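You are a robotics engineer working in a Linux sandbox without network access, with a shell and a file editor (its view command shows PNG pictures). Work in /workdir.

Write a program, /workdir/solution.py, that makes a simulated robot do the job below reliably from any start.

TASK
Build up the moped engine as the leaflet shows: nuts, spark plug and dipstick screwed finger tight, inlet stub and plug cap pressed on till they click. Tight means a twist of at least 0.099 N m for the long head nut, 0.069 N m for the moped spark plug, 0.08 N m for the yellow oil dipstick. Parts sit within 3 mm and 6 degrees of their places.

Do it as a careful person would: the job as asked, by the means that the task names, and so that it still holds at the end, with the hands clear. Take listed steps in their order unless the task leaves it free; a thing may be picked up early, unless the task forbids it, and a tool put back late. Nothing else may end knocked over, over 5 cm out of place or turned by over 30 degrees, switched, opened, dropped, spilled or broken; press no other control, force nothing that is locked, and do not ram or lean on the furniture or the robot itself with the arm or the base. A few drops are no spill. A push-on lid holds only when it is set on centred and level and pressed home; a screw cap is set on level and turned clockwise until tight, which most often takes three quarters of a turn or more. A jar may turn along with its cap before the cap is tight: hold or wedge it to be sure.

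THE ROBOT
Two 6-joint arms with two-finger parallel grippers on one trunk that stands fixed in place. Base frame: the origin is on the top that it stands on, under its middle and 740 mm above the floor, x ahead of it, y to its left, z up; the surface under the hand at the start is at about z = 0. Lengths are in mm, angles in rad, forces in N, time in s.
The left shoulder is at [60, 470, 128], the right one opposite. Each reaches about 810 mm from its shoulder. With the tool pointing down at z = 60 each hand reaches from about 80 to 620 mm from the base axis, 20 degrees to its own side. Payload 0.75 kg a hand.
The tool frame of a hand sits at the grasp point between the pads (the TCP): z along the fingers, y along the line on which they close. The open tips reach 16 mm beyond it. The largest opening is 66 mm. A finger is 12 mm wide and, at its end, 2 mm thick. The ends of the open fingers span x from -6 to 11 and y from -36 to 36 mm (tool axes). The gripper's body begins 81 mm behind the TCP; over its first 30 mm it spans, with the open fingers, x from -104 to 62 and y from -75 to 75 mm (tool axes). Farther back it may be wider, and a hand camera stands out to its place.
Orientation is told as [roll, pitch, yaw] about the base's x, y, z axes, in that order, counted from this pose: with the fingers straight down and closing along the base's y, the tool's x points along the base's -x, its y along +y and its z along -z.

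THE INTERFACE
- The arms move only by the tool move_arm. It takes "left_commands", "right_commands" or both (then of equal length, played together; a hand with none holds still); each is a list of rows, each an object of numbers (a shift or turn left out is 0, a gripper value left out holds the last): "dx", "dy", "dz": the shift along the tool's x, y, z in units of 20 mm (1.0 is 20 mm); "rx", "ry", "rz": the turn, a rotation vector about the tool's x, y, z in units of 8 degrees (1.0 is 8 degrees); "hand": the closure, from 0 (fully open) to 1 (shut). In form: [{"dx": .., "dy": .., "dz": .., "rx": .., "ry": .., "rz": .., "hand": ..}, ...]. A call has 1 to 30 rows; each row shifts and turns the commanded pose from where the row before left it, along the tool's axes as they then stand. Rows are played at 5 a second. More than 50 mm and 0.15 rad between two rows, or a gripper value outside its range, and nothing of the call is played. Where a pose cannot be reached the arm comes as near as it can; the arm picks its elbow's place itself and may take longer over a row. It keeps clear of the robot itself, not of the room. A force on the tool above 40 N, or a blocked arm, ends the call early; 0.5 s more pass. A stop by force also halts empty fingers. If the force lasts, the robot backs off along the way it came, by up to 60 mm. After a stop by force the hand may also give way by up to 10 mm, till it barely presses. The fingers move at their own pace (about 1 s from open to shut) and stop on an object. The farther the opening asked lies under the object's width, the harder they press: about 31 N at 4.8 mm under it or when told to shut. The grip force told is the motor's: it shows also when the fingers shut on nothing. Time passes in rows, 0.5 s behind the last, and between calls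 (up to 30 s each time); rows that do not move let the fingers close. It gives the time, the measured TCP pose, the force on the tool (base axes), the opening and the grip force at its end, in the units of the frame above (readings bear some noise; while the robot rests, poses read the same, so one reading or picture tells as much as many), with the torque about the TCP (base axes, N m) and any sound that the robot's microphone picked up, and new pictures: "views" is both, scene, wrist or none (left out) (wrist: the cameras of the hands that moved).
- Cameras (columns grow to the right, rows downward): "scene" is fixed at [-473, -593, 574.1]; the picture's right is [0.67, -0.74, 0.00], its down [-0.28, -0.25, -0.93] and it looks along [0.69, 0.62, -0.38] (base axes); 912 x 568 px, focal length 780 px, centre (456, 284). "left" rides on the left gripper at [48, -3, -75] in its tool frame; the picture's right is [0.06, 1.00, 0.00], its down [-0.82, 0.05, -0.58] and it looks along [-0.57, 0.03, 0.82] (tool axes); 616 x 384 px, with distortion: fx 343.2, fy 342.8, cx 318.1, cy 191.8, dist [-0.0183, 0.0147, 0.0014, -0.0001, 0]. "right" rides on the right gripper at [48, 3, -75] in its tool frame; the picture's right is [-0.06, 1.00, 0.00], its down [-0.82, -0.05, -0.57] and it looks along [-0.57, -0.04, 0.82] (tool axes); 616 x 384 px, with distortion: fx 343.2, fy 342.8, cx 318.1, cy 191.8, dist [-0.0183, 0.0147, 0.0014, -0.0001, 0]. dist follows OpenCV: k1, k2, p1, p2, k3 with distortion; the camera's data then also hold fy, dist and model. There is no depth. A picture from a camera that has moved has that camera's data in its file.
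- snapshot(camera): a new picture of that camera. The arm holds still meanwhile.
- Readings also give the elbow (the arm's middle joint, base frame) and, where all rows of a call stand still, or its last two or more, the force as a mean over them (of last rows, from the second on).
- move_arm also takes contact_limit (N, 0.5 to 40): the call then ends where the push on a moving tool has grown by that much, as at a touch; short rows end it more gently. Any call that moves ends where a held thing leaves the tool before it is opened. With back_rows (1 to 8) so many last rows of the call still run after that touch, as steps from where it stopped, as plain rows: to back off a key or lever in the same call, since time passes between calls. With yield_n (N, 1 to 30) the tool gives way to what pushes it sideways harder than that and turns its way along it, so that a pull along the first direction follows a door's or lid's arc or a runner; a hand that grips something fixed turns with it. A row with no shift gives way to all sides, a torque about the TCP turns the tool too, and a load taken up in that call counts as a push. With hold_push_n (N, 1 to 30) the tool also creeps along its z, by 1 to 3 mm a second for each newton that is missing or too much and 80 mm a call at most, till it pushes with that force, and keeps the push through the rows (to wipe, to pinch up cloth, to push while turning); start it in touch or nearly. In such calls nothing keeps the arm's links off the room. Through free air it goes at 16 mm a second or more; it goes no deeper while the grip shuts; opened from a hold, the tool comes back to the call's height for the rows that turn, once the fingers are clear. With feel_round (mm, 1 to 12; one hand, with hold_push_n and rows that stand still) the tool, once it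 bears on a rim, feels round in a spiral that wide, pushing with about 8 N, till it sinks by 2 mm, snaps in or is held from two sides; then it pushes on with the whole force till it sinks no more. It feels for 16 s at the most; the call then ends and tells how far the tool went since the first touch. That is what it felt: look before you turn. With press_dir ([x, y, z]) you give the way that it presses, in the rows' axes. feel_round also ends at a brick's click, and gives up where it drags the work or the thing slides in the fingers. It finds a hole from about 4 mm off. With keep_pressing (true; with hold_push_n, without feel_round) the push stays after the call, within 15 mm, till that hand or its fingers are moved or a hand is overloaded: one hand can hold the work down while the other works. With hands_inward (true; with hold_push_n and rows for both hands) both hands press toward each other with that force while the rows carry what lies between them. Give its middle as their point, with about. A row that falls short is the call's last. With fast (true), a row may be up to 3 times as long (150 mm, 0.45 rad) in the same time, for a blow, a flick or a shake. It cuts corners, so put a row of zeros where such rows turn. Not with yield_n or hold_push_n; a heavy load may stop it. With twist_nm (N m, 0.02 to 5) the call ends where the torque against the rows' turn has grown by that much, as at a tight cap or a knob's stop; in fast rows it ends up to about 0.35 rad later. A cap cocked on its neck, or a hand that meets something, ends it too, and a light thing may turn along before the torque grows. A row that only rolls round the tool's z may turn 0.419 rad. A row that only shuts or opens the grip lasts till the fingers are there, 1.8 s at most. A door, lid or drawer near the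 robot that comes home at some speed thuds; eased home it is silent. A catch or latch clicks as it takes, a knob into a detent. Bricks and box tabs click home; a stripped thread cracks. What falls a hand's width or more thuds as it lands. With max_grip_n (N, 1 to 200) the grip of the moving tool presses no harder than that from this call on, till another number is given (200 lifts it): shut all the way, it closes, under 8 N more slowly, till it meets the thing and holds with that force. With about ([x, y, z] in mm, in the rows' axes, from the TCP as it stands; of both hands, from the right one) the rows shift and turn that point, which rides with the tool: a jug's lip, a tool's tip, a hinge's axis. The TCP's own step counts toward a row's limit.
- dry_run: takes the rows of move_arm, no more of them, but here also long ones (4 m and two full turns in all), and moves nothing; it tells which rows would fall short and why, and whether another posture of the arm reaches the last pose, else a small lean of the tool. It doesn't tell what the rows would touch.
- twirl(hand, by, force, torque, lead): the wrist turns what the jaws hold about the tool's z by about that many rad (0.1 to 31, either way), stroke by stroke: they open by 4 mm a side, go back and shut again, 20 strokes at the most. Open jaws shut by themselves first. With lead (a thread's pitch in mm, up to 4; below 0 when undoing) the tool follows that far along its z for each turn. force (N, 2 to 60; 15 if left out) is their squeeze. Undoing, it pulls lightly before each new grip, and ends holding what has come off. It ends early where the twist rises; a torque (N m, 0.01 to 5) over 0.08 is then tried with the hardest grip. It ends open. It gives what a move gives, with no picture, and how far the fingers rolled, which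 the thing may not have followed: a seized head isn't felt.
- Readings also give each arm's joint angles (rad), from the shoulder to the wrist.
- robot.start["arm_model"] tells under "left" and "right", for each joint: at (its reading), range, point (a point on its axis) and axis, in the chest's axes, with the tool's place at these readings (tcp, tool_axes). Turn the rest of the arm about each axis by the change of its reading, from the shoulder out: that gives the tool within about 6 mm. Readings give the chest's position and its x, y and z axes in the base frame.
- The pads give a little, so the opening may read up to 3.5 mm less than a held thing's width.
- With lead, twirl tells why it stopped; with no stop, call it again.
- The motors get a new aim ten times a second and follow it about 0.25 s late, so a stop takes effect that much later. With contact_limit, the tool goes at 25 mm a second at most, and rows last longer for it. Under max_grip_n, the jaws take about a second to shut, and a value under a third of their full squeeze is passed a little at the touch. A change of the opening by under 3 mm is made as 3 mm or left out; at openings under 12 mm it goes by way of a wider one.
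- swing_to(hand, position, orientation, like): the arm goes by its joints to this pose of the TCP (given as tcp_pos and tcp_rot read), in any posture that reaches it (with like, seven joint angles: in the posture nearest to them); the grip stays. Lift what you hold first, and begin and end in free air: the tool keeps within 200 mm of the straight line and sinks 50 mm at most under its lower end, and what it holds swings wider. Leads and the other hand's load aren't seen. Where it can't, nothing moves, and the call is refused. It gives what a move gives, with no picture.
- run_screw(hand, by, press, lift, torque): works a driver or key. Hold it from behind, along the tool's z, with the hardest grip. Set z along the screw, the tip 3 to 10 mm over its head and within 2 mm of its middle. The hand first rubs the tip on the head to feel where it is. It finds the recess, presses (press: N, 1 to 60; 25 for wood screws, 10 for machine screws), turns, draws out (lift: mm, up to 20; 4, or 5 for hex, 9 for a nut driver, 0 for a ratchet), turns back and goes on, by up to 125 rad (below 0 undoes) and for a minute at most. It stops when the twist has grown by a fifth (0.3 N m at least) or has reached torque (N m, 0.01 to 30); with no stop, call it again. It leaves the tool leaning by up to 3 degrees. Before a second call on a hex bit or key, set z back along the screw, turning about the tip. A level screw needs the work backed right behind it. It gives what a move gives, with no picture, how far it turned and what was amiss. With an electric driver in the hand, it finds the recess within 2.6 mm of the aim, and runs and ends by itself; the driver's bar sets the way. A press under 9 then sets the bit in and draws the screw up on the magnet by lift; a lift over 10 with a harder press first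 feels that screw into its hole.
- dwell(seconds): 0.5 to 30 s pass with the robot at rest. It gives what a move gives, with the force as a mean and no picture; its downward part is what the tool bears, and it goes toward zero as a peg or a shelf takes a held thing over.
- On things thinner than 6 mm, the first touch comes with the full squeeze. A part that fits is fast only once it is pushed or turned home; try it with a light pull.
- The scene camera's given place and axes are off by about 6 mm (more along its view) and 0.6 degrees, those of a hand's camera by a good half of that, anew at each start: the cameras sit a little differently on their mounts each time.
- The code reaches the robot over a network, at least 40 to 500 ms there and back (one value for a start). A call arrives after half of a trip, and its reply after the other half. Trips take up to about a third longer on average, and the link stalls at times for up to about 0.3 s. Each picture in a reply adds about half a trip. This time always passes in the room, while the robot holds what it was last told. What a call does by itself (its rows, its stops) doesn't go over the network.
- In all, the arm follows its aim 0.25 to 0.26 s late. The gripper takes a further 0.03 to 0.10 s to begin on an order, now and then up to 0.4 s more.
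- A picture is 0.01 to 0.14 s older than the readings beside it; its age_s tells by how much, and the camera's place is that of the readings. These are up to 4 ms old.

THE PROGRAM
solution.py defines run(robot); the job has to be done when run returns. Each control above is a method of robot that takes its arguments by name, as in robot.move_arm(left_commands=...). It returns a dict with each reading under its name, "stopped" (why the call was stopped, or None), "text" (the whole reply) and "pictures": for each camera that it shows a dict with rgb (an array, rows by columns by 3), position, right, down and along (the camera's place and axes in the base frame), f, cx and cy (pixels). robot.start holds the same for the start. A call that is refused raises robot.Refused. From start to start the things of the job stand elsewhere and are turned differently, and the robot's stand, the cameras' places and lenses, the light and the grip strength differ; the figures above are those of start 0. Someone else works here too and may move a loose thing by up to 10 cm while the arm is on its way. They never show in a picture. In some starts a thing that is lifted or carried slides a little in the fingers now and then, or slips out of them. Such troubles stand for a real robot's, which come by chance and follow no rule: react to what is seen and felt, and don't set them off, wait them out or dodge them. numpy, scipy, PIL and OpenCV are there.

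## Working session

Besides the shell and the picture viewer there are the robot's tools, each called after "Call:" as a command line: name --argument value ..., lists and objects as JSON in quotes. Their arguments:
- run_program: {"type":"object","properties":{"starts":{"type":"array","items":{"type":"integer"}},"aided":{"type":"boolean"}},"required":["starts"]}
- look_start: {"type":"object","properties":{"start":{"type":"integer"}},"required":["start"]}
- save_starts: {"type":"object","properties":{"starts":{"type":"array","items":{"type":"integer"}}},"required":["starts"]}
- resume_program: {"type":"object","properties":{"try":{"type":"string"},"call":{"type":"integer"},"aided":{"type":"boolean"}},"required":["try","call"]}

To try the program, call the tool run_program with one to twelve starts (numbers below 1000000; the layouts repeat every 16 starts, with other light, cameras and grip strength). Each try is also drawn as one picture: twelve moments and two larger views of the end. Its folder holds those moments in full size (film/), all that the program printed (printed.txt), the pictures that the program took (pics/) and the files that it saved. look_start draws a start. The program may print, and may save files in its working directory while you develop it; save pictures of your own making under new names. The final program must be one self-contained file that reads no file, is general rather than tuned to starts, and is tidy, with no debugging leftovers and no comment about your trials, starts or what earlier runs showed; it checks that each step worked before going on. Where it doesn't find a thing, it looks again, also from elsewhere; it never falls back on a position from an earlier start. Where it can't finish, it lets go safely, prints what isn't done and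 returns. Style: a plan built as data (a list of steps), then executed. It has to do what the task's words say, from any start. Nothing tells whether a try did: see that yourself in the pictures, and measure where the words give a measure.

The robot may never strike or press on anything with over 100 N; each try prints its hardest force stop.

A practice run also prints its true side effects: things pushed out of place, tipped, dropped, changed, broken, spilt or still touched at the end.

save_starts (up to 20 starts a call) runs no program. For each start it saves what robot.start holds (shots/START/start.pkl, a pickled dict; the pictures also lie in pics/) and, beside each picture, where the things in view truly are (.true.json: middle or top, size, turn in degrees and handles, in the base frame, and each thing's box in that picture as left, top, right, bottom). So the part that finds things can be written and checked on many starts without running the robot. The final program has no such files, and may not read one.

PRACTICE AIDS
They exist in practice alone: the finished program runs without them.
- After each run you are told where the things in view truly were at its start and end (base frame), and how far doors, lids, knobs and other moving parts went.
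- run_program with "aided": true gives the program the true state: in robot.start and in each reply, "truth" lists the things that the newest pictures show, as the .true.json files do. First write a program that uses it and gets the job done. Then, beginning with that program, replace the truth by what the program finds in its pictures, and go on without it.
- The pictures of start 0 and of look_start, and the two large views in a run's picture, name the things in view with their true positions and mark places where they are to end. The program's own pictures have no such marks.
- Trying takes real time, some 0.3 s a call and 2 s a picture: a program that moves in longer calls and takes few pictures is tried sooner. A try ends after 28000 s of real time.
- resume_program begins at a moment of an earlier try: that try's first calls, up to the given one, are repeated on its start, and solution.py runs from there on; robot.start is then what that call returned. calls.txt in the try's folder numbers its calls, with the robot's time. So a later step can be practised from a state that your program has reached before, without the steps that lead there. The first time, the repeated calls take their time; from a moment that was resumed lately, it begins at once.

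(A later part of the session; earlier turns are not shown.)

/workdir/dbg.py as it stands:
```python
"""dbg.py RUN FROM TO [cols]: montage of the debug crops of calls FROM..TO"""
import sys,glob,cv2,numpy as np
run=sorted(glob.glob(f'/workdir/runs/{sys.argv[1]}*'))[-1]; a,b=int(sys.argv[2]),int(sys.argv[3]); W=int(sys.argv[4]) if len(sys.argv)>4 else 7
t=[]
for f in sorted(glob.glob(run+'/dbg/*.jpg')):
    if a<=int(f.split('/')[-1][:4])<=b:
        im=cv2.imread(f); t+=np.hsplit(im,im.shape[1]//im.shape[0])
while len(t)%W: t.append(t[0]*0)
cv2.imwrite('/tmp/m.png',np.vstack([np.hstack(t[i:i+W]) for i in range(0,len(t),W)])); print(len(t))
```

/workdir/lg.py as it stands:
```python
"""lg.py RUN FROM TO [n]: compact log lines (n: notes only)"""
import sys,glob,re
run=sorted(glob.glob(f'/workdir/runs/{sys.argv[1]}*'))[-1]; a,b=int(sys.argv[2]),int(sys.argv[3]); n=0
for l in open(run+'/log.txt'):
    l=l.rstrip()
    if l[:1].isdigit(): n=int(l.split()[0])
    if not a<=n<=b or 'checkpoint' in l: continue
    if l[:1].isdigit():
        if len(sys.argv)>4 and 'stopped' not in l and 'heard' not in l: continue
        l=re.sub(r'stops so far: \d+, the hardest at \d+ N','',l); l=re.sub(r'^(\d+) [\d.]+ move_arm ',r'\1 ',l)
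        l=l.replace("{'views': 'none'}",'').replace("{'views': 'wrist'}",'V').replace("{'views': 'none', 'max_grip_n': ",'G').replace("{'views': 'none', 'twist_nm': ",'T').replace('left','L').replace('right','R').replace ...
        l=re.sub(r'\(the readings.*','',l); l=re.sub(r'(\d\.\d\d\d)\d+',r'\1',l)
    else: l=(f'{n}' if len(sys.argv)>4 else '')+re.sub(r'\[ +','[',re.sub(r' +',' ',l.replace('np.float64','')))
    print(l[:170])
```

```bash
cd /workdir && python3 lg.py 035_start9 70 268 | cut -c1-190 | grep -v "look_for" | grep -E "pick|G200|TROUBLE|held|witness|sight" | head -90; python3 dbg.py 035_start9 30 270 4
```

```text
 # pick reed block [114. 48. 21.] ((-7.0), 'right', 'z', 22, 'd', 3, 'open', 31, 'tilt', 12) 0.4s
 # sight reed block 2 53.086162073163365 False [114. 48. 21.] -> [114.3 48.5 20.5] axis [0.79 -0.62 -0. ]
 # sight reed block 6 163.08616207316336 True [114. 48. 21.] -> [106.1 55.3 20.2] axis [0.73 -0.59 0.33]
 # sight reed block 3 53.086162073163365 True [106. 55. 20.] -> [106.3 54.5 19.6] axis [0.74 -0.6 0.3 ]
 # pick reed block [106. 54. 20.] ((-11.6), 'left', 'z', 38, 'd', 7, 'open', 38, 'tilt', 0) 2.5s
99 L 2 G200} [124.1 41.2 95.9] [-0.7 2.9 0.5] [-0.03 -0.02 0.06] 37.8 0.0
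106 L 2 G200} [121.1 38.2 30.2] [-0.2 1.3 3.6] [0.0 -0.05 -0.01] 34.9 24.9
107 L 2 G200} [121.1 38.5 29.8] [-0.4 0.6 0.8] [-0.07 -0.02 0.04] 37.8 0.1
 # bring TROUBLE the fingers missed the reed block
 # pick reed block [106. 55. 20.] ((-11.6), 'right', 'z', 38, 'd', 7, 'open', 38, 'tilt', 0) 0.5s
 # sight reed block 2 53.086162073163365 True [106. 55. 20.] -> [105.6 54.7 19. ] axis [0.75 -0.61 0.27]
 # pick reed block [106. 55. 19.] ((-11.6), 'right', 'z', 38, 'd', 7, 'open', 38, 'tilt', 0) 0.4s
115 R 2 G200} [125.2 58.7 104.4] [-1.5 -4.7 -1.1] [0.06 -0.05 -0.06] 39.1 0.0
122 R 2 G200} [113.0 51.8 34.2] [0.1 1.9 5.4] [-0.14 0.03 0.01] 34.9 25.1
123 R 2 G200} [112.9 51.6 33.3] [-0.6 1.8 0.7] [-0.05 -0.01 0.0] 37.8 0.1
 # bring TROUBLE the fingers missed the reed block
 # pick reed block [105. 55. 19.] ((-12.6), 'left', 'z', 38, 'd', 5.5, 'open', 38, 'tilt', 12) 0.6s
 # sight reed block 2 53.086162073163365 True [105. 55. 19.] -> [104.7 54.2 19.6] axis [0.7 -0.65 0.3 ]
 # pick reed block [105. 54. 20.] ((-12.6), 'left', 'z', 38, 'd', 5.5, 'open', 38, 'tilt', 12) 0.7s
131 L 2 G200} [89.4 42.0 89.7] [0.0 -3.1 0.3] [0.0 0.01 -0.03] 37.8 0.0
136 L 2 G200} [121.9 36.2 31.3] [1.1 0.8 4.0] [-0.06 0.02 0.02] 34.9 25.1
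137 L 2 G200} [121.8 35.8 31.2] [0.2 -0.1 -0.2] [0.04 -0.03 0.04] 37.8 0.0
 # bring TROUBLE the fingers missed the reed block
 # pick reed block [105. 54. 20.] ((-12.8), 'right', 'z', 38, 'd', 5.5, 'open', 38, 'tilt', 12) 1.4s
 # sight reed block 2 53.086162073163365 True [105. 54. 20.] -> [104.4 53.7 19.3] axis [0.73 -0.63 0.28]
 # pick reed block [104. 54. 19.] ((-12.8), 'right', 'z', 38, 'd', 5.5, 'open', 38, 'tilt', 12) 0.4s
145 R 2 G200} [121.6 66.4 104.3] [-0.4 -3.7 0.4] [-0.01 -0.04 -0.05] 37.8 0.1
151 R 2 G200} [117.4 50.4 38.9] [1.4 0.7 4.1] [-0.15 0.08 -0.02] 26.0 24.8
 # held moved [-0.4 0.4 -0.2] [-2. 0.5 1.3] off plan [-1. 0.4 -1.5] [-2. 0.3 1.3] q0.44
 # held moved [0.1 0. 0.6] [1.9 -0.9 -1.1] off plan [-0.9 0.4 -0.9] [-0.1 -0.6 0.2] q0.40
 # witness [218, 281] sees [-0.9 -0.5 0.4] [0.4 1.5 -0. ] off plan [-1.9 -0.1 -0.6] [0.3 0.8 0.1] q0.49
162 R 2 G200} [138.2 43.6 40.2] [-0.9 -3.3 0.7] [0.05 0.0 0.02] 35.9 0.0
 # pick reed block [117. 48. 20.] ((-7.0), 'right', 'z', 22, 'd', 3, 'open', 31, 'tilt', 12) 0.4s
 # sight reed block 2 53.086162073163365 False [117. 48. 20.] -> [116.6 47.6 20.4] axis [0.76 -0.65 0. ]
 # sight reed block 6 163.08616207316336 True [117. 48. 20.] -> [110.7 52.8 19.6] axis [0.71 -0.64 0.3 ]
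 # sight reed block 3 53.086162073163365 True [111. 53. 20.] -> [111.2 51.5 19.6] axis [0.72 -0.63 0.3 ]
 # pick reed block [111. 52. 20.] ((-11.5), 'left', 'z', 38, 'd', 7, 'open', 38, 'tilt', 0) 0.4s
192 L 2 G200} [129.3 40.2 93.5] [-0.4 3.3 0.1] [-0.03 0.01 0.01] 37.8 0.0
200 L 2 G200} [126.3 35.0 30.6] [0.0 0.8 5.6] [0.06 -0.04 0.03] 34.9 25.5
201 L 2 G200} [126.3 34.4 30.6] [-0.2 -1.4 -0.1] [0.04 -0.05 0.0] 37.8 0.0
 # bring TROUBLE the fingers missed the reed block
 # pick reed block [111. 52. 20.] ((-11.6), 'right', 'z', 38, 'd', 7, 'open', 38, 'tilt', 0) 0.4s
 # sight reed block 2 53.086162073163365 True [111. 52. 20.] -> [110.9 51.7 19.2] axis [0.72 -0.64 0.28]
 # pick reed block [111. 52. 19.] ((-11.6), 'right', 'z', 38, 'd', 7, 'open', 38, 'tilt', 0) 0.8s
209 R 2 G200} [128.1 65.9 104.9] [-1.8 -2.6 -0.2] [-0.06 -0.05 -0.01] 39.1 0.0
214 R 2 G200} [118.6 47.5 35.8] [0.5 0.8 4.6] [-0.13 0.02 0.0] 26.0 25.4
 # held moved [-0.4 0.6 0.3] [1.6 -0.3 -0.7] off plan [-0.9 0.6 0.4] [1.6 -0.2 -0.7] q0.43
 # held moved [0.1 -0.2 -0.5] [1.5 0.5 -0.5] off plan [-0.8 0.4 -0.1] [3.1 0.3 -1.2] q0.45
219 R 2 G200} [118.1 36.3 35.4] [-0.9 0.7 1.4] [-0.03 0.01 -0.01] 36.1 0.1
 # pick reed block [116. 48. 20.] ((-7.5), 'right', 'z', 22, 'd', 3, 'open', 31, 'tilt', 12) 0.2s
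 # sight reed block 2 53.086162073163365 True [116. 48. 20.] -> [118.2 56.7 20.4] axis [-0.23 -0.91 0.34]
 # pick reed block [118. 57. 20.] ((-11.5), 'right', 'z', 38, 'd', 7, 'open', 38, 'tilt', 0) 0.7s
225 R 2 G200} [104.8 37.1 98.2] [-0.3 -3.7 0.4] [0.02 -0.05 0.01] 39.1 0.2
230 R 2 G200} [116.3 47.5 35.5] [0.9 -0.8 4.8] [0.03 0.08 0.02] 26.0 24.8
 # held moved [-0. 0.6 0.8] [0.5 -0.7 -0.3] off plan [-0.9 0.6 -1.5] [0.5 -0.6 -0.3] q0.56
 # held moved [0.1 0. -0.1] [-0.6 0.2 0.1] off plan [-0.8 0.7 -1.6] [-0.1 -0.4 -0.2] q0.54
235 R 2 G200} [107.1 37.6 28.2] [0.6 1.1 1.2] [-0.07 -0.03 0.05] 35.9 0.2
 # pick reed block [116. 49. 21.] ((-6.7), 'right', 'z', 22, 'd', 4, 'open', 31, 'tilt', 12) 0.2s
 # sight reed block 2 53.086162073163365 True [116. 49. 21.] -> [125.4 58.6 19.1] axis [-0.63 -0.72 0.27]
 # pick reed block [125. 59. 19.] ((-11.5), 'right', 'z', 38, 'd', 7, 'open', 38, 'tilt', 0) 0.4s
241 R 2 G200} [98.0 56.4 97.9] [-0.4 1.7 0.9] [-0.05 0.01 0.03] 39.1 0.0
247 R 2 G200} [117.9 55.3 35.5] [0.3 -1.2 2.2] [0.12 -0.01 0.0] 34.9 25.0
248 R 2 G200} [117.6 53.7 33.0] [-0.5 -3.0 0.1] [0.08 0.0 0.03] 37.8 0.0
 # bring TROUBLE the fingers missed the reed block
 # pick reed block [125. 59. 20.] ((-11.6), 'left', 'z', 38, 'd', 7, 'open', 38, 'tilt', 0) 0.7s
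 # sight reed block 2 53.086162073163365 True [125. 59. 20.] -> [125.1 59.1 20. ] axis [-0.65 -0.69 0.32]
 # pick reed block [125. 59. 20.] ((-11.6), 'left', 'z', 38, 'd', 7, 'open', 38, 'tilt', 0) 0.4s
256 L 2 G200} [110.7 44.2 90.5] [0.0 -3.0 0.5] [0.05 0.01 -0.04] 37.8 0.1
263 L 2 G200} [116.9 39.1 30.9] [0.6 1.2 4.6] [0.07 0.02 -0.06] 34.9 24.6
264 L 2 G200} [117.0 38.7 30.9] [0.0 -2.0 0.9] [0.06 -0.03 0.01] 37.8 0.0
 # bring TROUBLE the fingers missed the reed block
 # carry_out TROUBLE the reed block could not be mounted
44
```

View /tmp/m.png

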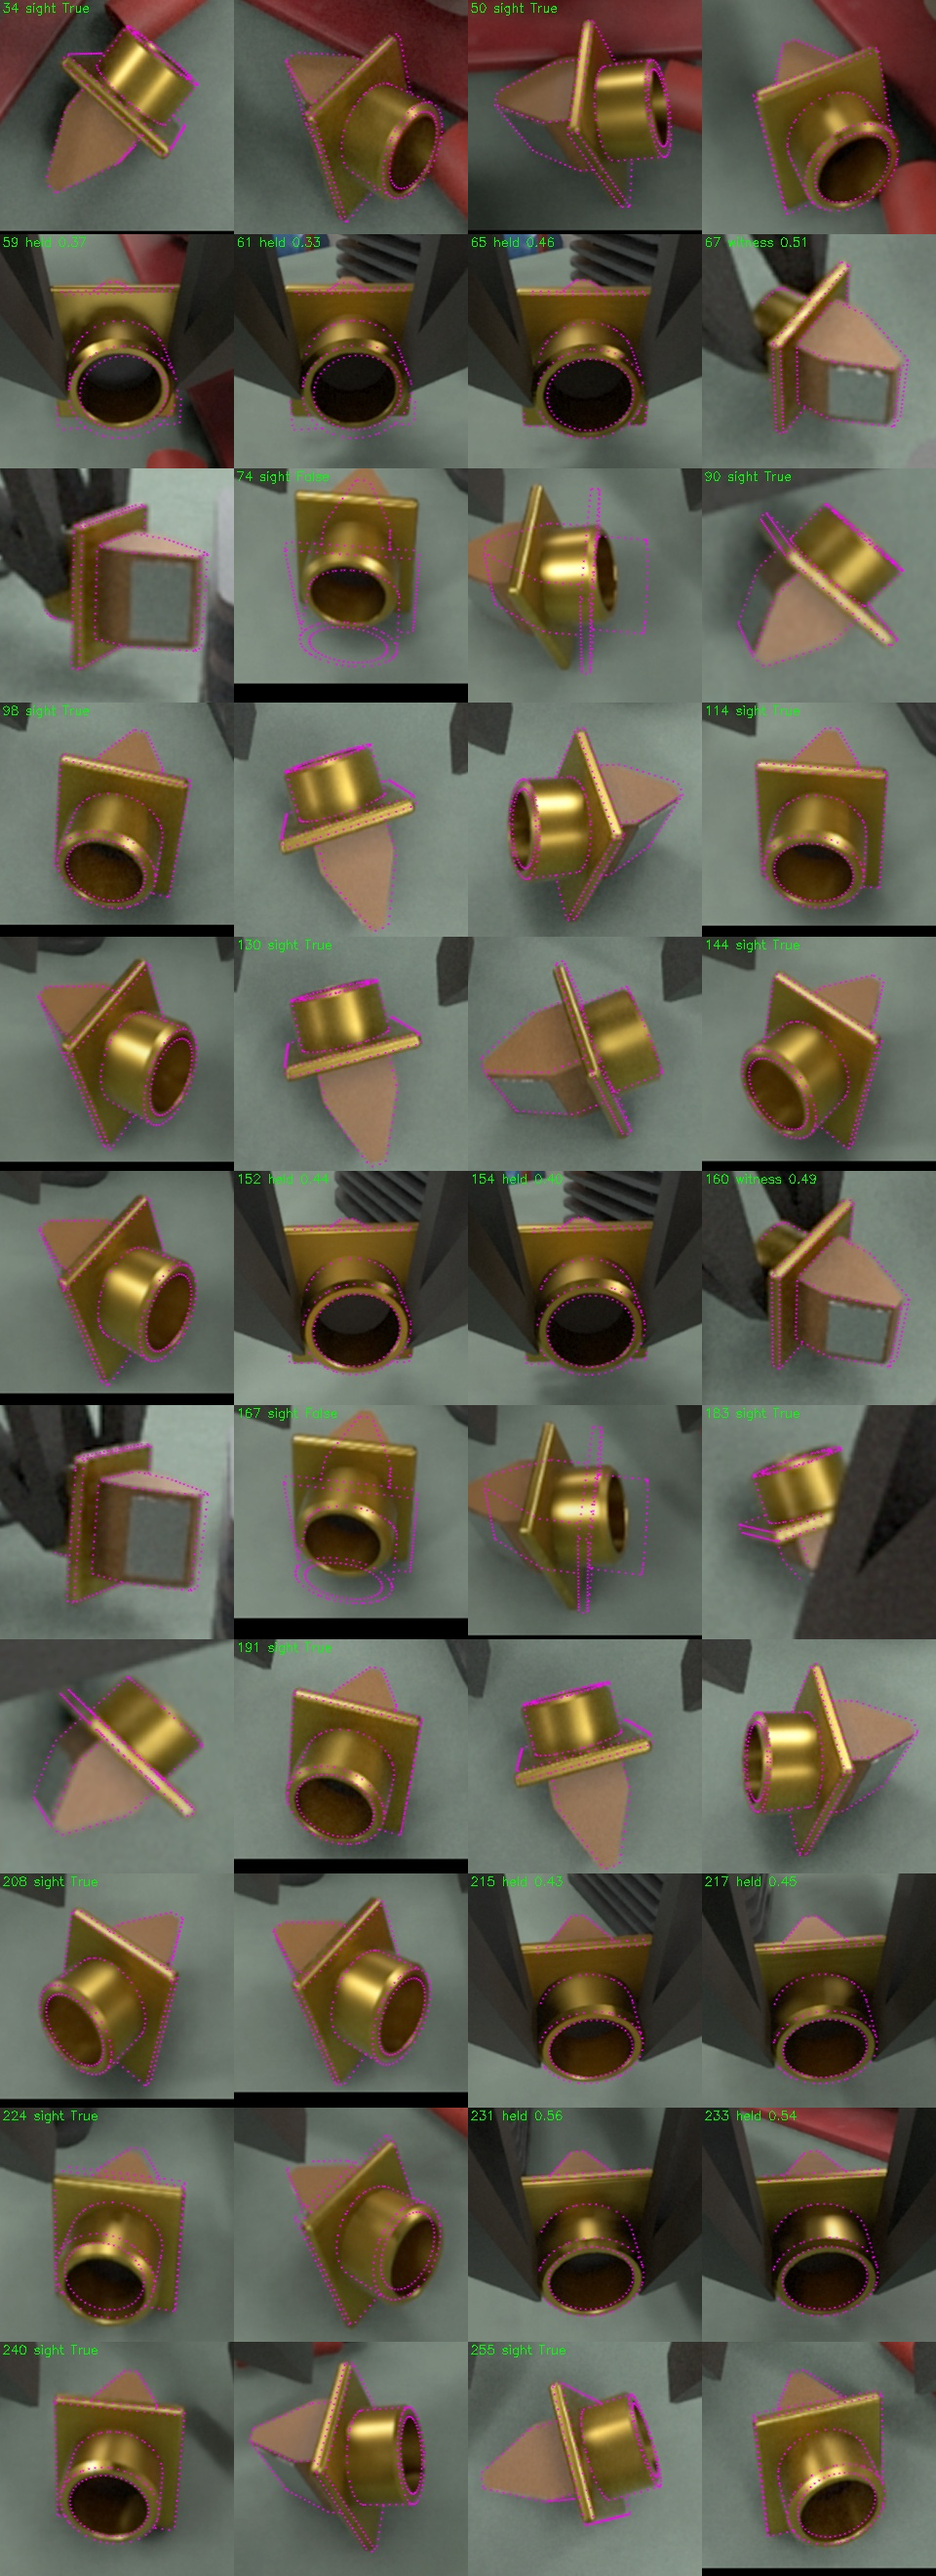

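```bash
cd /workdir && python3 lg.py 035_start12 30 130 | cut -c1-190 | grep -v "look_for" | grep -vE "pick (plug|spark|head|washer|dip|inlet)" | grep -E "pick|G200|TROUBLE|held|witness|sight" | head -60; cat dv.py an40.py | head -80
```

```text
 # pick reed block [363. 3. 13.] ((-11.7), 'right', 'z', 38, 'd', 5.5, 'open', 34, 'tilt', 0) 3.0s
 # sight reed block 2 53.086162073163365 True [363. 3. 13.] -> [362.6 2.2 13.8] axis [-0.1 -0.83 0.54]
 # pick reed block [363. 2. 14.] ((-11.7), 'right', 'z', 38, 'd', 5.5, 'open', 34, 'tilt', 0) 0.6s
35 R 2 G200} [368.6 -7.1 92.1] [-3.8 -3.3 -0.7] [-0.01 -0.04 0.0] 34.0 0.0
43 R 2 G200} [364.7 -2.4 31.9] [2.5 1.6 4.2] [-0.12 0.1 0.02] 26.2 24.2
 # held moved [0.1 -0.1 0.2] [-1.5 0. 0.9] off plan [0.1 -0.1 0.7] [-1.5 0.2 0.9] q0.47
 # held moved [-0.1 -0.4 0.1] [0.3 -0.1 -0.2] off plan [-0. -0.4 0.9] [-1.2 0.1 0.7] q0.43
48 R 2 G200} [131.8 76.3 20.1] [0.1 -1.5 0.6] [0.04 -0.02 -0.04] 36.0 0.1
 # pick reed block [118. 86. 18.] ((-6.7), 'right', 'z', 18, 'd', 4, 'open', 39, 'tilt', 1) 0.4s
 # sight reed block 2 53.086162073163365 True [118. 86. 18.] -> [105.4 94.4 12.8] axis [0.7 -0.52 0.49]
 # pick reed block [105. 94. 13.] ((-11.4), 'right', 'z', 38, 'd', 4, 'open', 38, 'tilt', 24) 0.6s
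54 R 2 G200} [111.0 73.6 93.0] [0.1 2.9 -0.8] [0.05 -0.03 -0.04] 39.1 0.0
60 R 2 G200} [118.1 91.4 29.3] [1.7 -0.2 4.0] [-0.03 -0.05 -0.03] 26.2 24.4
 # held moved [0.2 -0.3 -0. ] [-0.2 -0.1 -0.2] off plan [1.5 -0.3 0.8] [-0.2 0.2 -0.2] q0.63
 # held moved [0. 0.2 -0.1] [0.3 0.3 -0.3] off plan [1.6 -0.1 0.7] [0.1 0.5 -0.5] q0.59
65 R 2 G200} [120.5 62.4 19.1] [-0.6 -1.4 1.1] [-0.02 -0.02 -0.02] 36.0 0.0
 # pick reed block [117. 85. 18.] ((-6.8), 'right', 'z', 18, 'd', 4, 'open', 39, 'tilt', 0) 0.2s
 # sight reed block 2 53.086162073163365 True [117. 85. 18.] -> [110.4 96.6 13.2] axis [0.36 -0.78 0.5 ]
 # pick reed block [110. 97. 13.] ((-11.2), 'right', 'z', 38, 'd', 4, 'open', 38, 'tilt', 24) 0.2s
71 R 2 G200} [109.4 72.9 96.4] [-0.6 2.8 -1.1] [0.01 -0.05 0.0] 39.1 0.1
76 R 2 G200} [115.4 89.5 31.2] [0.3 -4.2 0.5] [0.05 -0.03 0.02] 26.0 24.1
 # held moved [0.3 -0.4 -0.1] [0.1 -0.3 0.2] off plan [2.4 -0.4 -0.3] [0.1 -0.2 0.2] q0.56
 # held moved [-0.2 0.1 0. ] [-0.1 0.4 -0.3] off plan [2.2 -0.3 -0.2] [-0. 0.2 -0.1] q0.62
81 R 2 G200} [119.4 64.2 21.4] [0.3 0.4 2.1] [-0.02 0.0 0.02] 36.0 0.1
 # pick reed block [116. 85. 18.] ((-6.8), 'right', 'z', 18, 'd', 4, 'open', 39, 'tilt', 0) 0.3s
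 # sight reed block 2 53.086162073163365 True [116. 85. 18.] -> [113.9 90.8 12.8] axis [0.36 -0.79 0.49]
 # pick reed block [114. 91. 13.] ((-11.5), 'left', 'z', 38, 'd', 5.5, 'open', 38, 'tilt', 0) 0.7s
89 L 2 G200} [267.0 403.2 289.2] [1.0 0.5 -0.2] [0.02 0.06 -0.02] 38.1 0.1
95 L 2 G200} [122.5 69.8 31.8] [-0.3 0.1 4.9] [0.04 -0.08 -0.04] 26.2 23.7
 # held moved [-0.2 -0. 0.8] [-0.6 0.6 -0.3] off plan [-0.2 -0. 1.4] [-0.6 0.5 -0.3] q0.42
 # held moved [0.3 -0.2 -0.5] [1.2 -0.6 0.8] off plan [0.1 -0.2 0.9] [0.6 -0. 0.4] q0.42
100 L 2 G200} [132.5 58.9 22.2] [-0.7 4.7 1.4] [-0.05 0.02 0.0] 36.0 0.1
 # pick reed block [116. 84. 18.] ((-6.8), 'right', 'z', 18, 'd', 4, 'open', 39, 'tilt', 1) 0.2s
 # sight reed block 2 53.086162073163365 True [116. 84. 18.] -> [110. 98.1 13.3] axis [0.35 -0.78 0.51]
 # pick reed block [110. 98. 13.] ((-11.5), 'left', 'z', 38, 'd', 4, 'open', 38, 'tilt', 27) 0.3s
111 L 2 G200} [276.2 407.8 293.2] [0.0 -0.8 -0.3] [-0.02 0.03 -0.02] 39.1 0.0
116 L 2 G200} [125.6 77.1 26.0] [0.8 -3.9 -0.8] [0.04 -0.05 0.03] 25.3 23.7
 # held moved [-0.3 -0.2 1.2] [0.9 0.4 1.1] off plan [0.3 -0.2 -0.1] [0.9 0.9 1.1] q0.51
 # bring TROUBLE there is no room to put a part down
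 # held moved [-0.1 0.1 0.1] [0.1 0.1 -0. ] off plan [0.2 -0.2 0. ] [1. 1. 1.1] q0.52
 # witness [273, 278] sees [1.6 -0.1 2.3] [-0.7 0.4 -0.9] off plan [1.9 -0.2 2.3] [0.3 1.4 0.2] q0.51
 # bring TROUBLE there is no room to put a part down
 # held moved [0.1 -0.1 -0.1] [0. -0.2 0.3] off plan [0.3 -0.3 -0.1] [1. 0.8 1.4] q0.51
"""offline: lib + rec helpers in one namespace"""
exec(open('/workdir/lib.py').read()+open('/workdir/rec.py').read())
from off import *
import sys,time
KINDS={k.name:k for k in vars(lib).values() if isinstance(k,Kind)}
log=pickle.load(open('runs/011_start0/log.pkl','rb'))
def mk():
    arms={}
    for h in SIDE: arms[h]=Arm(Fake(log[0][2]),h,arms)
    for a in arms.values(): a.q=a.joints(a.home)
    return arms
def show(r):
    if r is None: return 'none'
    sc,arm,grip,opening,T=r; return f'{sc:.1f}{arm.hand[0]} z{grip.waist.z} d{grip.depth} a{angle_between(-(T@grip.T)[:3,2],Z)/DEG:.0f} o{opening}'
for k in map(int,sys.argv[1:]):
    things=[Thing(KINDS[n],T) for n,T in pickle.load(open(f'/tmp/things{k}.pkl','rb'))]
    L=levelling([t for t in things if t.kind in (ENGINE,BOARD,RACK,BARREL,HEAD)])
    for t in things[1:]: t.T=L@t.T
    arms=mk(); engine=things[1]; engine.mounted=True; first=[copy(t) for t in things]
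    for step in PLAN:
        part=next(t for t in things if t.kind is step.kind and not t.mounted); i=things.index(part)
        if step.kind.small and step.kind is not WASHER:
            bare=Space(screens_of([t for t in things if t.mounted or t.kind in (LEAFLET,STAND)]))
            final={a:mounting_grips(a,step,engine,bare) for a in arms.values()}
            late=best_pick(part,final,Space(screens_of([t for t in things if t is not part])),bare)
            early=best_pick(part,final,Space(screens_of(first[:i]+first[i+1:])),bare)
            if late is None or late[0]<-6 and step.kind is NUT or early and early[0]>late[0]+1: print(k,step.kind.name,part.middle.round(),'late',show(late),'| early',show(early),flush=True)
        part.T=engine.T@step.seat; part.mounted=True
```

```bash
cd /workdir && python3 lg.py 035_start14 30 75 | cut -c1-190 | grep -v "look_for" | grep -vE "pick (plug|spark|washer|dip|inlet)" | uniq | tail -75
```

```text
30 R 10  [268.2 -399.4 290.2] [2.1 0.7 2.2] [0.0 -0.03 -0.04] 65.9 0.1
 # pick head nut [359. 126. 14.] ((-14.0), 'left', 'z', 4, 'd', 5.5, 'open', 22, 'tilt', 24) 8.3s
 # pick head nut [359. 126. 14.] None 16.5s
 # pick head nut [359. 126. 14.] ((-14.0), 'left', 'z', 4, 'd', 5.5, 'open', 22, 'tilt', 24) 11.8s
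32 L 23 V [374.4 136.4 88.1] [1.4 0.3 1.0] [0.04 0.06 0.02] 65.9 0.1
34 L 30  [378.4 133.9 178.7] [-3.6 2.5 -1.9] [-0.01 -0.07 0.02] 65.9 0.1
35 L 21 V [377.5 132.1 85.7] [0.1 0.3 0.7] [0.04 0.02 0.02] 65.9 0.0
 # sight head nut 2 40.26892268629323 True [359. 126. 14.] -> [358.3 126.3 14.3] axis [0.84 -0.55 -0.04]
 # pick head nut [358. 126. 14.] ((-15.1), 'left', 'z', 4, 'd', 4, 'open', 26, 'tilt', 24) 4.2s
36 L 2 G200} [377.1 132.4 84.9] [0.0 1.0 -0.8] [-0.03 0.01 0.02] 25.9 0.0
38 L 16 V [379.3 121.9 53.6] [2.2 -2.7 -1.3] [-0.03 -0.02 0.04] 25.9 0.0
39 L 4  [373.2 126.4 37.7] [4.6 -4.5 -0.4] [0.0 0.06 0.04] 25.9 0.1
40 L 2  [372.2 125.4 39.6] [4.0 -4.0 -1.7] [-0.01 0.02 0.04] 25.9 0.1
41 L 3  [367.7 127.8 26.6] [5.0 -4.6 0.7] [0.02 -0.01 0.04] 25.9 0.0
42 L 2 G200} [367.4 127.9 26.8] [2.5 -1.4 0.7] [-0.05 -0.02 -0.01] 14.0 27.1
43 L 7 V [377.8 121.0 57.1] [-3.9 4.0 -1.0] [-0.06 -0.01 0.0] 14.0 26.9
 # held moved [0.4 0.2 -0. ] [0.5 0.5 0. ] off plan [0.5 0.2 -1.2] [0.5 0.3 0. ] q0.72
 # Trouble: the left hand finds no clear way.
44 snapshot {'camera': 'L'}
 # held moved [-0. -0. -0.] [0.1 -0. -0. ] off plan [0.5 0.2 -1.2] [0.6 0.3 -0. ] q0.73
46 R 27 V [348.7 -4.2 77.3] [-2.4 -3.2 0.4] [-0.05 0.06 0.06] 65.9 0.0
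48 R 13 V [395.4 -1.4 78.5] [-4.4 -3.6 0.2] [0.02 -0.06 -0.05] 65.9 0.1
50 R 23  [271.2 -396.8 292.7] [0.0 0.6 -2.1] [-0.02 -0.03 0.04] 65.9 0.1
 # witness [221, 220] sees [-0.8 0.2 0.1] [0.9 -0.9 -0.5] off plan [-0.3 0.4 -1.1] [1.4 -0.6 -0.6] q0.71
 # Trouble: the left hand finds no clear way.
 # pick head nut [371. 119. 44.] ((-7.0), 'right', 'z', 4, 'd', 9, 'open', 22, 'tilt', 38) 0.2s
 # pick head nut [233. -130. 18.] ((-4.1), 'right', 'z', 4, 'd', 5.5, 'open', 26, 'tilt', 0) 0.1s
 # pick head nut [108. -280. 6.] ((-4.8), 'right', 'z', 4, 'd', 4, 'open', 26, 'tilt', 12) 0.1s
 # pick head nut [108. -280. 6.] ((-4.8), 'right', 'z', 4, 'd', 4, 'open', 26, 'tilt', 12) 0.2s
 # pick head nut [108. -280. 6.] ((-4.8), 'right', 'z', 4, 'd', 4, 'open', 26, 'tilt', 12) 0.1s
 # pick head nut [108. -280. 6.] ((-4.8), 'right', 'z', 4, 'd', 4, 'open', 26, 'tilt', 12) 0.2s
 # pick head nut [145. 86. 6.] ((-4.2), 'right', 'z', 4, 'd', 5.5, 'open', 26, 'tilt', 0) 0.2s
 # bring TROUBLE the left hand finds no clear way
 # Trouble: the left hand finds no clear way.
51 snapshot {'camera': 'L'}
 # held moved [-0. 0. -0.] [-0. 0. -0.] off plan [0.5 0.2 -1.2] [0.5 0.3 -0. ] q0.72
53 R 26 V [395.6 1.1 77.0] [-3.9 -3.0 1.0] [0.0 0.0 0.01] 65.9 0.1
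55 R 20 V [288.1 -25.9 244.5] [-3.1 -6.2 -2.2] [0.04 -0.02 0.06] 65.9 0.1
57 R 13  [271.7 -395.7 292.1] [1.8 1.1 1.9] [-0.02 -0.04 -0.04] 65.9 0.0
 # witness [219, 349] sees [-0.6 0.2 -0.2] [1.3 -0.3 -0.6] off plan [-0.1 0.4 -1.4] [1.9 0. -0.7] q0.65
 # Trouble: the left hand finds no clear way.
 # bring TROUBLE the left hand finds no clear way
 # Trouble: the left hand finds no clear way.
58 snapshot {'camera': 'L'}
 # held moved [0. 0. -0.] [-0. 0. 0.] off plan [0.5 0.2 -1.2] [0.5 0.4 -0. ] q0.71
60 R 26 V [396.6 0.7 74.0] [-3.3 -4.0 -0.4] [0.04 -0.03 -0.02] 65.9 0.0
62 R 17 V [288.6 -26.9 246.0] [-2.1 -3.9 -1.6] [0.04 0.04 0.01] 65.9 0.1
64 R 13  [270.2 -397.7 291.3] [1.9 1.6 1.6] [-0.05 0.02 -0.01] 65.9 0.1
 # witness [218, 352] sees [-0.8 -0.1 0. ] [2. -0.1 -0.8] off plan [-0.3 0.1 -1.2] [2.4 0.3 -0.9] q0.65
 # Trouble: the left hand finds no clear way.
 # bring TROUBLE the left hand finds no clear way
 # Trouble: the left hand finds no clear way.
65 snapshot {'camera': 'L'}
 # held moved [-0. 0. -0.] [-0.1 0. -0. ] off plan [0.5 0.2 -1.3] [0.4 0.4 -0. ] q0.71
67 R 26 V [395.3 0.3 73.5] [-2.9 -2.6 0.3] [-0.02 -0.03 -0.02] 65.9 0.0
69 R 17 V [289.9 -26.0 244.8] [-2.3 -5.5 -3.0] [0.03 -0.02 0.0] 65.9 0.0
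71 R 13  [269.6 -397.0 292.6] [1.3 1.3 0.9] [0.03 -0.07 0.01] 65.9 0.0
 # witness [219, 350] sees [-0.9 0. 0.4] [1.4 -0.1 -0.7] off plan [-0.4 0.2 -0.9] [1.9 0.3 -0.7] q0.63
73 L 30  [122.1 -64.8 46.5] [-0.5 0.1 1.4] [0.08 0.05 -0.01] 14.0 26.8
74 L 6 V [108.7 -77.4 21.7] [-0.5 -0.4 1.5] [0.05 -0.02 -0.05] 14.0 27.0
 # held moved [-0.1 0. 0.2] [-0.2 -0.1 0. ] off plan [0.4 0.2 -1. ] [0.3 0.3 -0. ] q0.67
75 L 4  [109.0 -77.6 11.1] [-0.4 1.8 3.8] [-0.16 -0.05 0.05] 14.0 27.3
```

```bash
cd /workdir && python3 lg.py 035_start8 142 200 | cut -c1-200 | sed 's/head pan.*//' | grep -v "look_for" | head -70; echo; python3 lg.py 035_start10 140 174 | cut -c1-200 | sed 's/head pan.*//' | grep -v "look_for" | head -60
```

```text
142 R 16 V [282.7 12.5 188.3] [-1.0 -2.6 -0.6] [-0.03 0.02 0.03] 43.9 0.0  
 # sits True [-0.5 0.2 -0.3] False
 # pick dipstick [394. -64. 15.] ((-7.4), 'left', 'z', 18, 'd', 7, 'open', 26, 'tilt', 15) 0.4s
144 R 15  [268.0 -401.8 292.6] [-0.7 0.1 -1.5] [0.0 -0.07 -0.07] 43.9 0.1  
146 L 25 V [385.9 -57.7 91.5] [-3.0 6.1 -0.7] [0.01 0.01 -0.01] 33.8 0.1  
148 L 11 V [379.0 -63.6 92.9] [2.8 -5.1 0.9] [0.05 0.03 -0.03] 33.8 0.2  
 # sight dipstick 2 51.62978354511309 True [394. -64. 15.] -> [394.6 -63.5 13.6] axis [0.99 0.15 0.02]
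 # pick dipstick [395. -63. 14.] ((-7.4), 'left', 'z', 18, 'd', 7, 'open', 26, 'tilt', 15) 0.2s
149 L 2 G200} [379.0 -63.5 93.1] [0.9 -0.6 0.3] [0.0 -0.02 -0.07] 25.8 0.0  
151 L 30  [378.6 -56.9 125.3] [3.5 -7.0 0.1] [0.06 0.07 0.06] 25.8 0.0  
152 L 8 V [382.9 -60.6 52.4] [-3.0 6.0 0.1] [0.0 -0.02 0.0] 25.8 0.0  
153 L 4  [383.7 -65.2 40.6] [-0.2 0.0 1.0] [0.05 0.01 0.05] 25.8 0.1  
154 L 2  [380.6 -64.2 32.9] [0.0 0.5 0.7] [0.03 0.0 0.01] 25.8 0.1  
155 L 3  [383.0 -70.7 28.8] [-3.4 5.7 0.5] [0.0 0.04 -0.04] 25.8 0.2  the L forearm leant on something up to 6 N 
156 L 4  [380.3 -59.7 46.7] [4.0 -6.6 -0.5] [-0.04 -0.05 0.04] 25.8 0.0  the L forearm leant on something up to 5 N 
 # bring TROUBLE the fingers missed the dipstick
 # Trouble: the fingers missed the dipstick.
 # pick dipstick [394. -63. 14.] ((-10.4), 'left', 'z', 18, 'd', 7, 'open', 26, 'tilt', 15) 0.9s
158 L 30  [385.9 -57.7 89.6] [-3.2 4.7 -1.3] [-0.05 0.0 -0.04] 25.8 0.0  
159 L 2 V [385.8 -57.8 89.6] [-1.7 4.6 -0.5] [-0.05 0.02 -0.07] 25.8 0.0  
161 L 10 V [378.7 -61.5 88.8] [-2.8 6.4 -0.1] [-0.03 0.02 -0.03] 25.8 0.1  
 # sight dipstick 2 51.62978354511309 True [394. -63. 14.] -> [394.3 -63.3 13.6] axis [0.99 0.15 0.02]
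 # pick dipstick [394. -63. 14.] ((-10.4), 'left', 'z', 18, 'd', 7, 'open', 26, 'tilt', 15) 0.3s
162 L 2 G200} [378.6 -61.9 88.8] [-2.3 5.5 0.0] [-0.03 0.0 -0.07] 25.8 0.0  
164 L 30  [379.9 -60.4 89.0] [-1.8 1.6 0.9] [-0.03 -0.02 0.0] 25.8 0.0  
165 L 11 V [380.1 -61.3 44.8] [-1.5 2.4 0.0] [-0.02 -0.03 0.08] 25.8 0.0  
166 L 4  [380.5 -64.5 32.8] [3.8 -7.2 0.7] [0.04 0.0 0.04] 25.8 0.1  
167 L 3  [382.1 -69.7 27.4] [3.0 -2.9 0.5] [0.01 0.05 -0.06] 25.8 0.0 stopped in row 3 (L hand): the arm was blocked (forearm on something outside); the commanded pose is
168 442.0 swing_to L 0 {'hand': 'L'} [381.2 -68.1 26.9] [-1.4 1.3 -1.0] [-0.03 -0.01 -0.02] 25.8 0.1  
 # bring TROUBLE the left arm was stopped in row 3 (left hand): the arm was blocked (forearm on something outside); the commanded pose is now the measured one
 # Trouble: the left arm was stopped in row 3 (left hand): the arm was blocked (forearm on something outside); the commanded pose is now the measured one.
169 L 4  [379.8 -58.0 54.9] [4.3 -5.1 -0.6] [-0.03 -0.03 0.0] 25.8 0.0  
 # pick dipstick [394. -63. 14.] ((-10.5), 'right', 'z', 30, 'd', 9, 'open', 39, 'tilt', 0) 0.3s
171 L 30  [310.7 238.8 282.6] [1.8 -1.8 1.8] [-0.03 -0.05 -0.08] 25.8 0.0  
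172 L 15  [273.9 401.7 291.1] [0.9 -0.7 0.6] [-0.02 -0.06 -0.06] 25.8 0.0  
174 R 17 V [382.1 -78.9 86.6] [-3.0 -3.3 0.3] [-0.08 0.02 -0.05] 43.9 0.1  
176 R 23 V [409.6 -72.5 90.1] [1.0 1.0 0.5] [-0.05 -0.01 -0.02] 43.9 0.0  
 # sight dipstick 2 51.62978354511309 True [394. -63. 14.] -> [394.3 -63.5 13.6] axis [0.99 0.15 0.01]
 # pick dipstick [394. -63. 14.] ((-10.5), 'right', 'z', 30, 'd', 9, 'open', 39, 'tilt', 0) 0.8s
177 R 2 G200} [409.7 -72.8 89.9] [-0.9 -0.8 -1.0] [0.02 -0.02 -0.07] 38.8 0.1  
179 R 12 V [398.7 -63.4 51.5] [4.9 4.3 -0.5] [-0.08 0.04 -0.05] 38.8 0.1  
180 R 3  [398.4 -63.9 42.0] [1.5 2.9 0.5] [-0.06 0.02 0.06] 38.8 0.0  
181 R 2  [398.7 -65.6 40.2] [0.3 1.2 0.6] [0.09 -0.03 0.01] 38.8 0.0  
182 R 4  [397.3 -62.8 23.3] [1.0 0.7 1.0] [-0.04 0.01 -0.03] 38.8 0.0  
183 R 2 G200} [397.2 -62.8 23.2] [0.2 -0.8 3.4] [0.05 -0.01 -0.02] 26.4 32.9  
184 R 7 V [396.1 -63.2 55.8] [1.2 1.1 -1.2] [-0.01 -0.04 -0.01] 26.4 32.9  
 # held moved [-0.3 -0.6 -2. ] [5.7 0.3 0.3] off plan [-0.2 -0.6 0.8] [5.7 -0.1 0.3] q0.59
186 R 30  [178.4 -53.4 80.5] [0.6 0.4 0.9] [-0.08 -0.02 0.03] 26.4 32.9  
187 R 9 V [139.5 -48.8 34.1] [0.4 0.6 0.8] [-0.03 0.04 0.01] 26.4 33.2  
 # held moved [0.1 -0. -0.2] [-0.5 0.2 -0. ] off plan [-0.1 -0.7 0.6] [5.1 0.1 0.3] q0.58
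188 R 4  [139.3 -48.4 24.3] [-0.8 -0.3 8.9] [-0.19 0.03 0.0] 26.4 32.6  
189 R 2 G200} [139.3 -49.7 21.9] [0.0 0.7 2.0] [-0.05 -0.02 0.03] 37.4 0.1  
190 R 4  [140.1 -49.1 55.8] [0.0 0.3 -2.0] [0.02 0.0 0.01] 37.4 0.0  
 # pick dipstick [139. -45. 17.] ((-4.1), 'left', 'z', 18, 'd', 9, 'open', 26, 'tilt', 12) 0.3s
192 R 16  [269.8 -400.9 288.6] [-2.2 -0.4 -2.3] [0.02 -0.03 -0.03] 37.4 0.0  
194 L 24 V [134.7 -33.4 87.7] [0.1 4.4 0.5] [0.07 -0.02 0.05] 25.8 0.1  
196 L 23 V [152.5 -50.5 86.4] [-1.2 5.7 -0.9] [-0.01 -0.01 0.05] 25.8 0.0  
 # sight dipstick 2 51.62978354511309 True [139. -45. 17.] -> [139.1 -43.9 13.7] axis [-0.38 -0.93 0.01]
 # pick dipstick [139. -44. 14.] ((-4.7), 'left', 'z', 18, 'd', 9, 'open', 26, 'tilt', 12) 0.4s
197 L 2 G200} [152.7 -50.7 86.4] [-1.2 4.2 -0.7] [0.01 -0.05 0.02] 25.8 0.1  
199 L 30  [147.9 -39.7 61.2] [1.4 -4.2 -0.1] [0.01 0.02 -0.06] 25.8 0.1  
200 L 26 V [142.7 -32.7 45.4] [0.5 -3.7 -0.4] [-0.05 -0.05 -0.05] 25.8 0.0  

140 L 3  [209.6 -106.2 208.0] [-1.4 5.5 -0.5] [0.09 -0.03 0.0] 23.8 0.1
141 L 2 G200} [209.5 -106.8 208.7] [-2.3 6.0 -0.4] [-0.03 -0.04 0.01] 10.8 32.9
142 R 2 G200} [223.3 -141.3 184.4] [0.4 -0.7 -0.5] [0.04 0.01 0.04] 24.0 0.0
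143 R 5  [249.6 -181.0 206.1] [-0.7 0.9 -2.0] [0.02 -0.06 0.0] 24.0 0.1
145 R 19  [263.9 -407.5 291.6] [0.4 0.4 -0.5] [0.03 0.01 -0.05] 24.0 0.1
146 snapshot {'camera': 'L'}
 # held moved [-0.4 0.6 -0.1] [-0. -0.1 -1.4] off plan [0.4 0.6 -0.2] [-0. -0.2 -1.4] q0.55
148 L 11 V [248.3 -27.2 175.0] [-2.1 4.3 -0.1] [0.03 -0.02 0.04] 10.8 32.7
150 L 30 V [309.5 1.1 170.7] [3.2 -5.0 0.7] [-0.06 -0.04 0.04] 10.8 32.8
152 L 11 V [282.8 -27.6 178.4] [-4.0 6.5 -0.6] [-0.02 -0.04 0.07] 10.8 33.0
 # fit line_up moved [0.7 -1.2 -0.4] [0.1 0. 0. ] q0.61 n1076
154 L 18 V [292.3 -37.9 168.4] [-1.4 3.3 -0.6] [0.02 0.02 -0.07] 10.8 32.9
 # held moved [1.4 -0.1 0.3] [0.1 0.2 9.3] off plan [1.8 0.5 0. ] [0.1 -0. 7.9] q0.47
156 R 18 V [240.2 -152.4 155.0] [0.0 1.1 1.4] [-0.06 0.03 -0.04] 24.0 0.0
158 R 25 V [360.5 -147.8 162.3] [0.6 1.0 1.2] [-0.09 0.04 0.02] 24.0 0.0
 # held moved [-3. -0.5 5.2] [-0.1 -0.1 -13.5] off plan [-1.2 -0. 5.2] [-0.1 -0.2 -5.6] q0.40
 # held moved [3. 0.5 -5.2] [0.1 0.1 13.5] off plan [1.8 0.5 0. ] [0.1 -0. 7.9] q0.47
160 R 27  [261.3 -408.8 290.0] [0.1 1.0 -1.8] [0.04 -0.05 0.06] 24.0 0.0
 # witness [220, 218] sees [-4.3 -0.9 5.2] [-0.1 -0.2 2.4] off plan [-2.5 -0.4 5.3] [-0. -0.2 10.3] q0.40
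161 L 5  [289.9 -40.3 159.8] [4.0 -7.8 1.1] [0.05 -0.02 -0.01] 10.8 32.7
162 L 2  [289.9 -36.5 163.7] [3.2 -7.4 1.5] [0.02 0.05 -0.01] 10.8 33.6
163 L 2  [290.7 -37.5 164.2] [4.3 -6.2 2.2] [-0.01 0.06 -0.02] 10.8 32.8
164 L 9 V [290.1 -38.5 149.9] [0.2 0.1 -0.1] [0.0 -0.04 0.02] 10.8 32.4
 # held moved [0.2 -0.2 0.1] [-0.1 -0.3 -4.4] off plan [2. 0.3 0.2] [-0.1 -0.3 3.5] q0.46
 # entered [0.7 -0.1 -7.9]
165 L 5  [290.7 -39.4 142.9] [2.9 -5.0 6.7] [0.04 0.05 0.02] 10.8 33.1
166 L 5  [290.7 -37.5 143.0] [0.2 2.5 -0.3] [0.03 -0.03 -0.02] 11.0 32.5 stopped in row 2 (L hand): the force on the tool passed its limit at 40 N 
167 494.4 swing_to L 0 {'hand': 'L'} [290.9 -38.0 142.5] [3.6 -7.1 3.1] [0.02 0.09 0.01] 11.0 32.9  
 # Trouble: the left arm was stopped in row 2 (left hand): the force on the tool passed its limit at 40 N (the readings are from after the stop); the commanded pose is no
168 L 2  [290.7 -37.8 142.6] [0.0 -0.7 -0.7] [-0.03 -0.02 0.03] 11.0 32.9  
169 L 2 G200} [290.9 -37.7 142.7] [2.5 -4.3 1.0] [0.0 0.05 -0.03] 20.0 0.0  
170 L 6  [291.0 -34.4 176.9] [-2.9 5.7 -2.2] [-0.04 -0.02 -0.06] 20.0 0.1  
172 L 16 V [296.5 -20.9 179.1] [1.7 -4.8 1.1] [0.07 0.01 -0.03] 20.0 0.1  
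174 L 23 V [274.2 -30.5 174.2] [-2.0 5.7 -1.4] [-0.06 0.01 -0.05] 20.0 0.0  
```

```bash
cd /workdir && sed -n 95,146p src/10_geom.py && cat runs/035_start14/ck/list.txt | head -3; cat runs/035_start8/ck/list.txt | head -8; sed -n 1,30p an31.py
```

```text
def tool_at(p, yaw=0.0, pitch=0.0):
    """Fingers down; the camera looks toward the heading yaw, and more steeply down with pitch."""
    return pose(p) @ turn(Z, yaw) @ turn(Y, pitch) @ DOWN


# -------------------------------------------------------------- kinematics
# Six joints: waist, shoulder, elbow, forearm roll, wrist pitch, wrist roll.

SIDE = {"left": 1, "right": -1}
SHOULDER = {hand: np.array([60.0, 470.0 * s, 128.0]) for hand, s in SIDE.items()}
UPPER_ARM, FOREARM, HAND = np.array([59.55, 0.0, 300.0]), 300.0, 199.8
JOINT_LOW = np.array([-2.9, -1.6, 0.42, -2.6, 0.35, -2.95])
JOINT_HIGH = np.array([2.9, 1.18, 2.9, 2.6, 2.15, 2.95])
STIFFNESS = np.array([43.0, 265.0, 227.0, 10.4, 37.0, 10.4])


def chain(hand, q):
    """The tool's pose, and each joint's axis and a point on it."""
    R1 = exp(Z * q[0]) @ exp(Y * q[1])
    R2 = R1 @ exp(Y * q[2])
    R3 = R2 @ exp(Z * q[3])
    R4 = R3 @ exp(Y * q[4]) @ exp(Z * q[5])
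    elbow = SHOULDER[hand] + R1 @ UPPER_ARM
    wrist = elbow + R2[:, 2] * FOREARM
    axes = np.array([Z, R1[:, 1], R2[:, 1], R2[:, 2], R3[:, 1], R4[:, 2]])
    points = np.array([SHOULDER[hand], SHOULDER[hand], elbow, elbow, wrist, wrist])
    return pose(wrist + R4[:, 2] * HAND, R4), axes, points


def forward(hand, q):
    return chain(hand, q)[0]


def jacobian(hand, q):
    T, axes, points = chain(hand, q)
    return np.c_[np.cross(axes, T[:3, 3] - points), axes].T


def inverse(hand, T):
    """Joint angles for T with the elbow up and the wrist bent down, or None if it is too far."""
    w = T[:3, 3] - T[:3, 2] * HAND - SHOULDER[hand]
    a, b, d = norm(UPPER_ARM), FOREARM, norm(w)
    if not abs(a - b) + 1 < d < a + b:
        return None
    upper = np.arctan2(np.hypot(w[0], w[1]), w[2]) - np.arccos((a * a + d * d - b * b) / (2 * a * d))
    lean = np.arctan2(UPPER_ARM[0], UPPER_ARM[2])
    q0, q1 = np.arctan2(w[1], w[0]), upper - lean
    q2 = np.pi - np.arccos((a * a + b * b - d * d) / (2 * a * b)) + lean
    W = (exp(Z * q0) @ exp(Y * (q1 + q2))).T @ T[:3, :3]
    return np.array([q0, q1, q2, np.arctan2(W[1, 2], W[0, 2]), np.arccos(np.clip(W[2, 2], -1, 1)),
                     np.arctan2(W[2, 1], -W[2, 0])])
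30 survey
50 room
108 brought reed block
30 survey
53 room
67 brought reed block
95 mounted reed block
108 brought inlet stub
142 mounted inlet stub
224 brought dipstick
300 mounted dipstick
from dv import *
import json,glob,sys
from PIL import Image
def views_of(run,ck,last):
    run='runs/'+run; b=undump(f'{run}/ck/{ck}.pkl')
    f=open(run+'/log.pkl','rb'); V={}; files=[p for p in sorted(glob.glob(run+'/pics/*.json'),key=lambda p:int(os.path.basename(p).split('_')[0])) if '/000_' not in p]
    for a in b.arms.values(): a.load=None
    while True:
        try: n,name,kw,r=pickle.load(f)
        except EOFError: break
        if n>last: break
        if name!='snapshot':
            for a in b.arms.values(): a.read(r)
        for h,a in b.arms.items():
            if kw.get('camera')==h or kw.get('views')=='wrist' and h+'_commands' in kw:
                p=files.pop(0); assert h in p
                pic=json.load(open(p)); pic['rgb']=np.array(Image.open(p[:-4]+'png').convert('RGB'))
                a.q=joints_near(h,camera_pose(pic)@inv(a.told_mount),a.q); v=V[n]=View(a,pic); v.n=n; v.age=pic.get('age_s')
    return b,V
if __name__=='__main__':
    b,V=views_of('032_start1',64,100)
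    T=b.engine.T@PLAN[1].seat
    ims=[]
    for n in (54,55,99,100):
        v=V[n]; print(n,v.age,v.tool[:3,3])
        im=(255*(v.rgb/255.)**.7).astype(np.uint8)
        for sh,U in [(ENGINE.shape,b.engine.T),(REED.shape,b.engine.T@PLAN[0].seat)]+[(STUB.shape,T)]*(n>60):
            for p in Edges(sh,U,v).uv: cv2.circle(im,(int(p[0]*16),int(p[1]*16)),8,(255,0,255),-1,cv2.LINE_AA,4)
        ims.append(im[::-1,::-1])
    cv2.imwrite('/tmp/m.png',np.vstack([np.hstack(ims[:2]),np.hstack(ims[2:])])[:,:,::-1])
```

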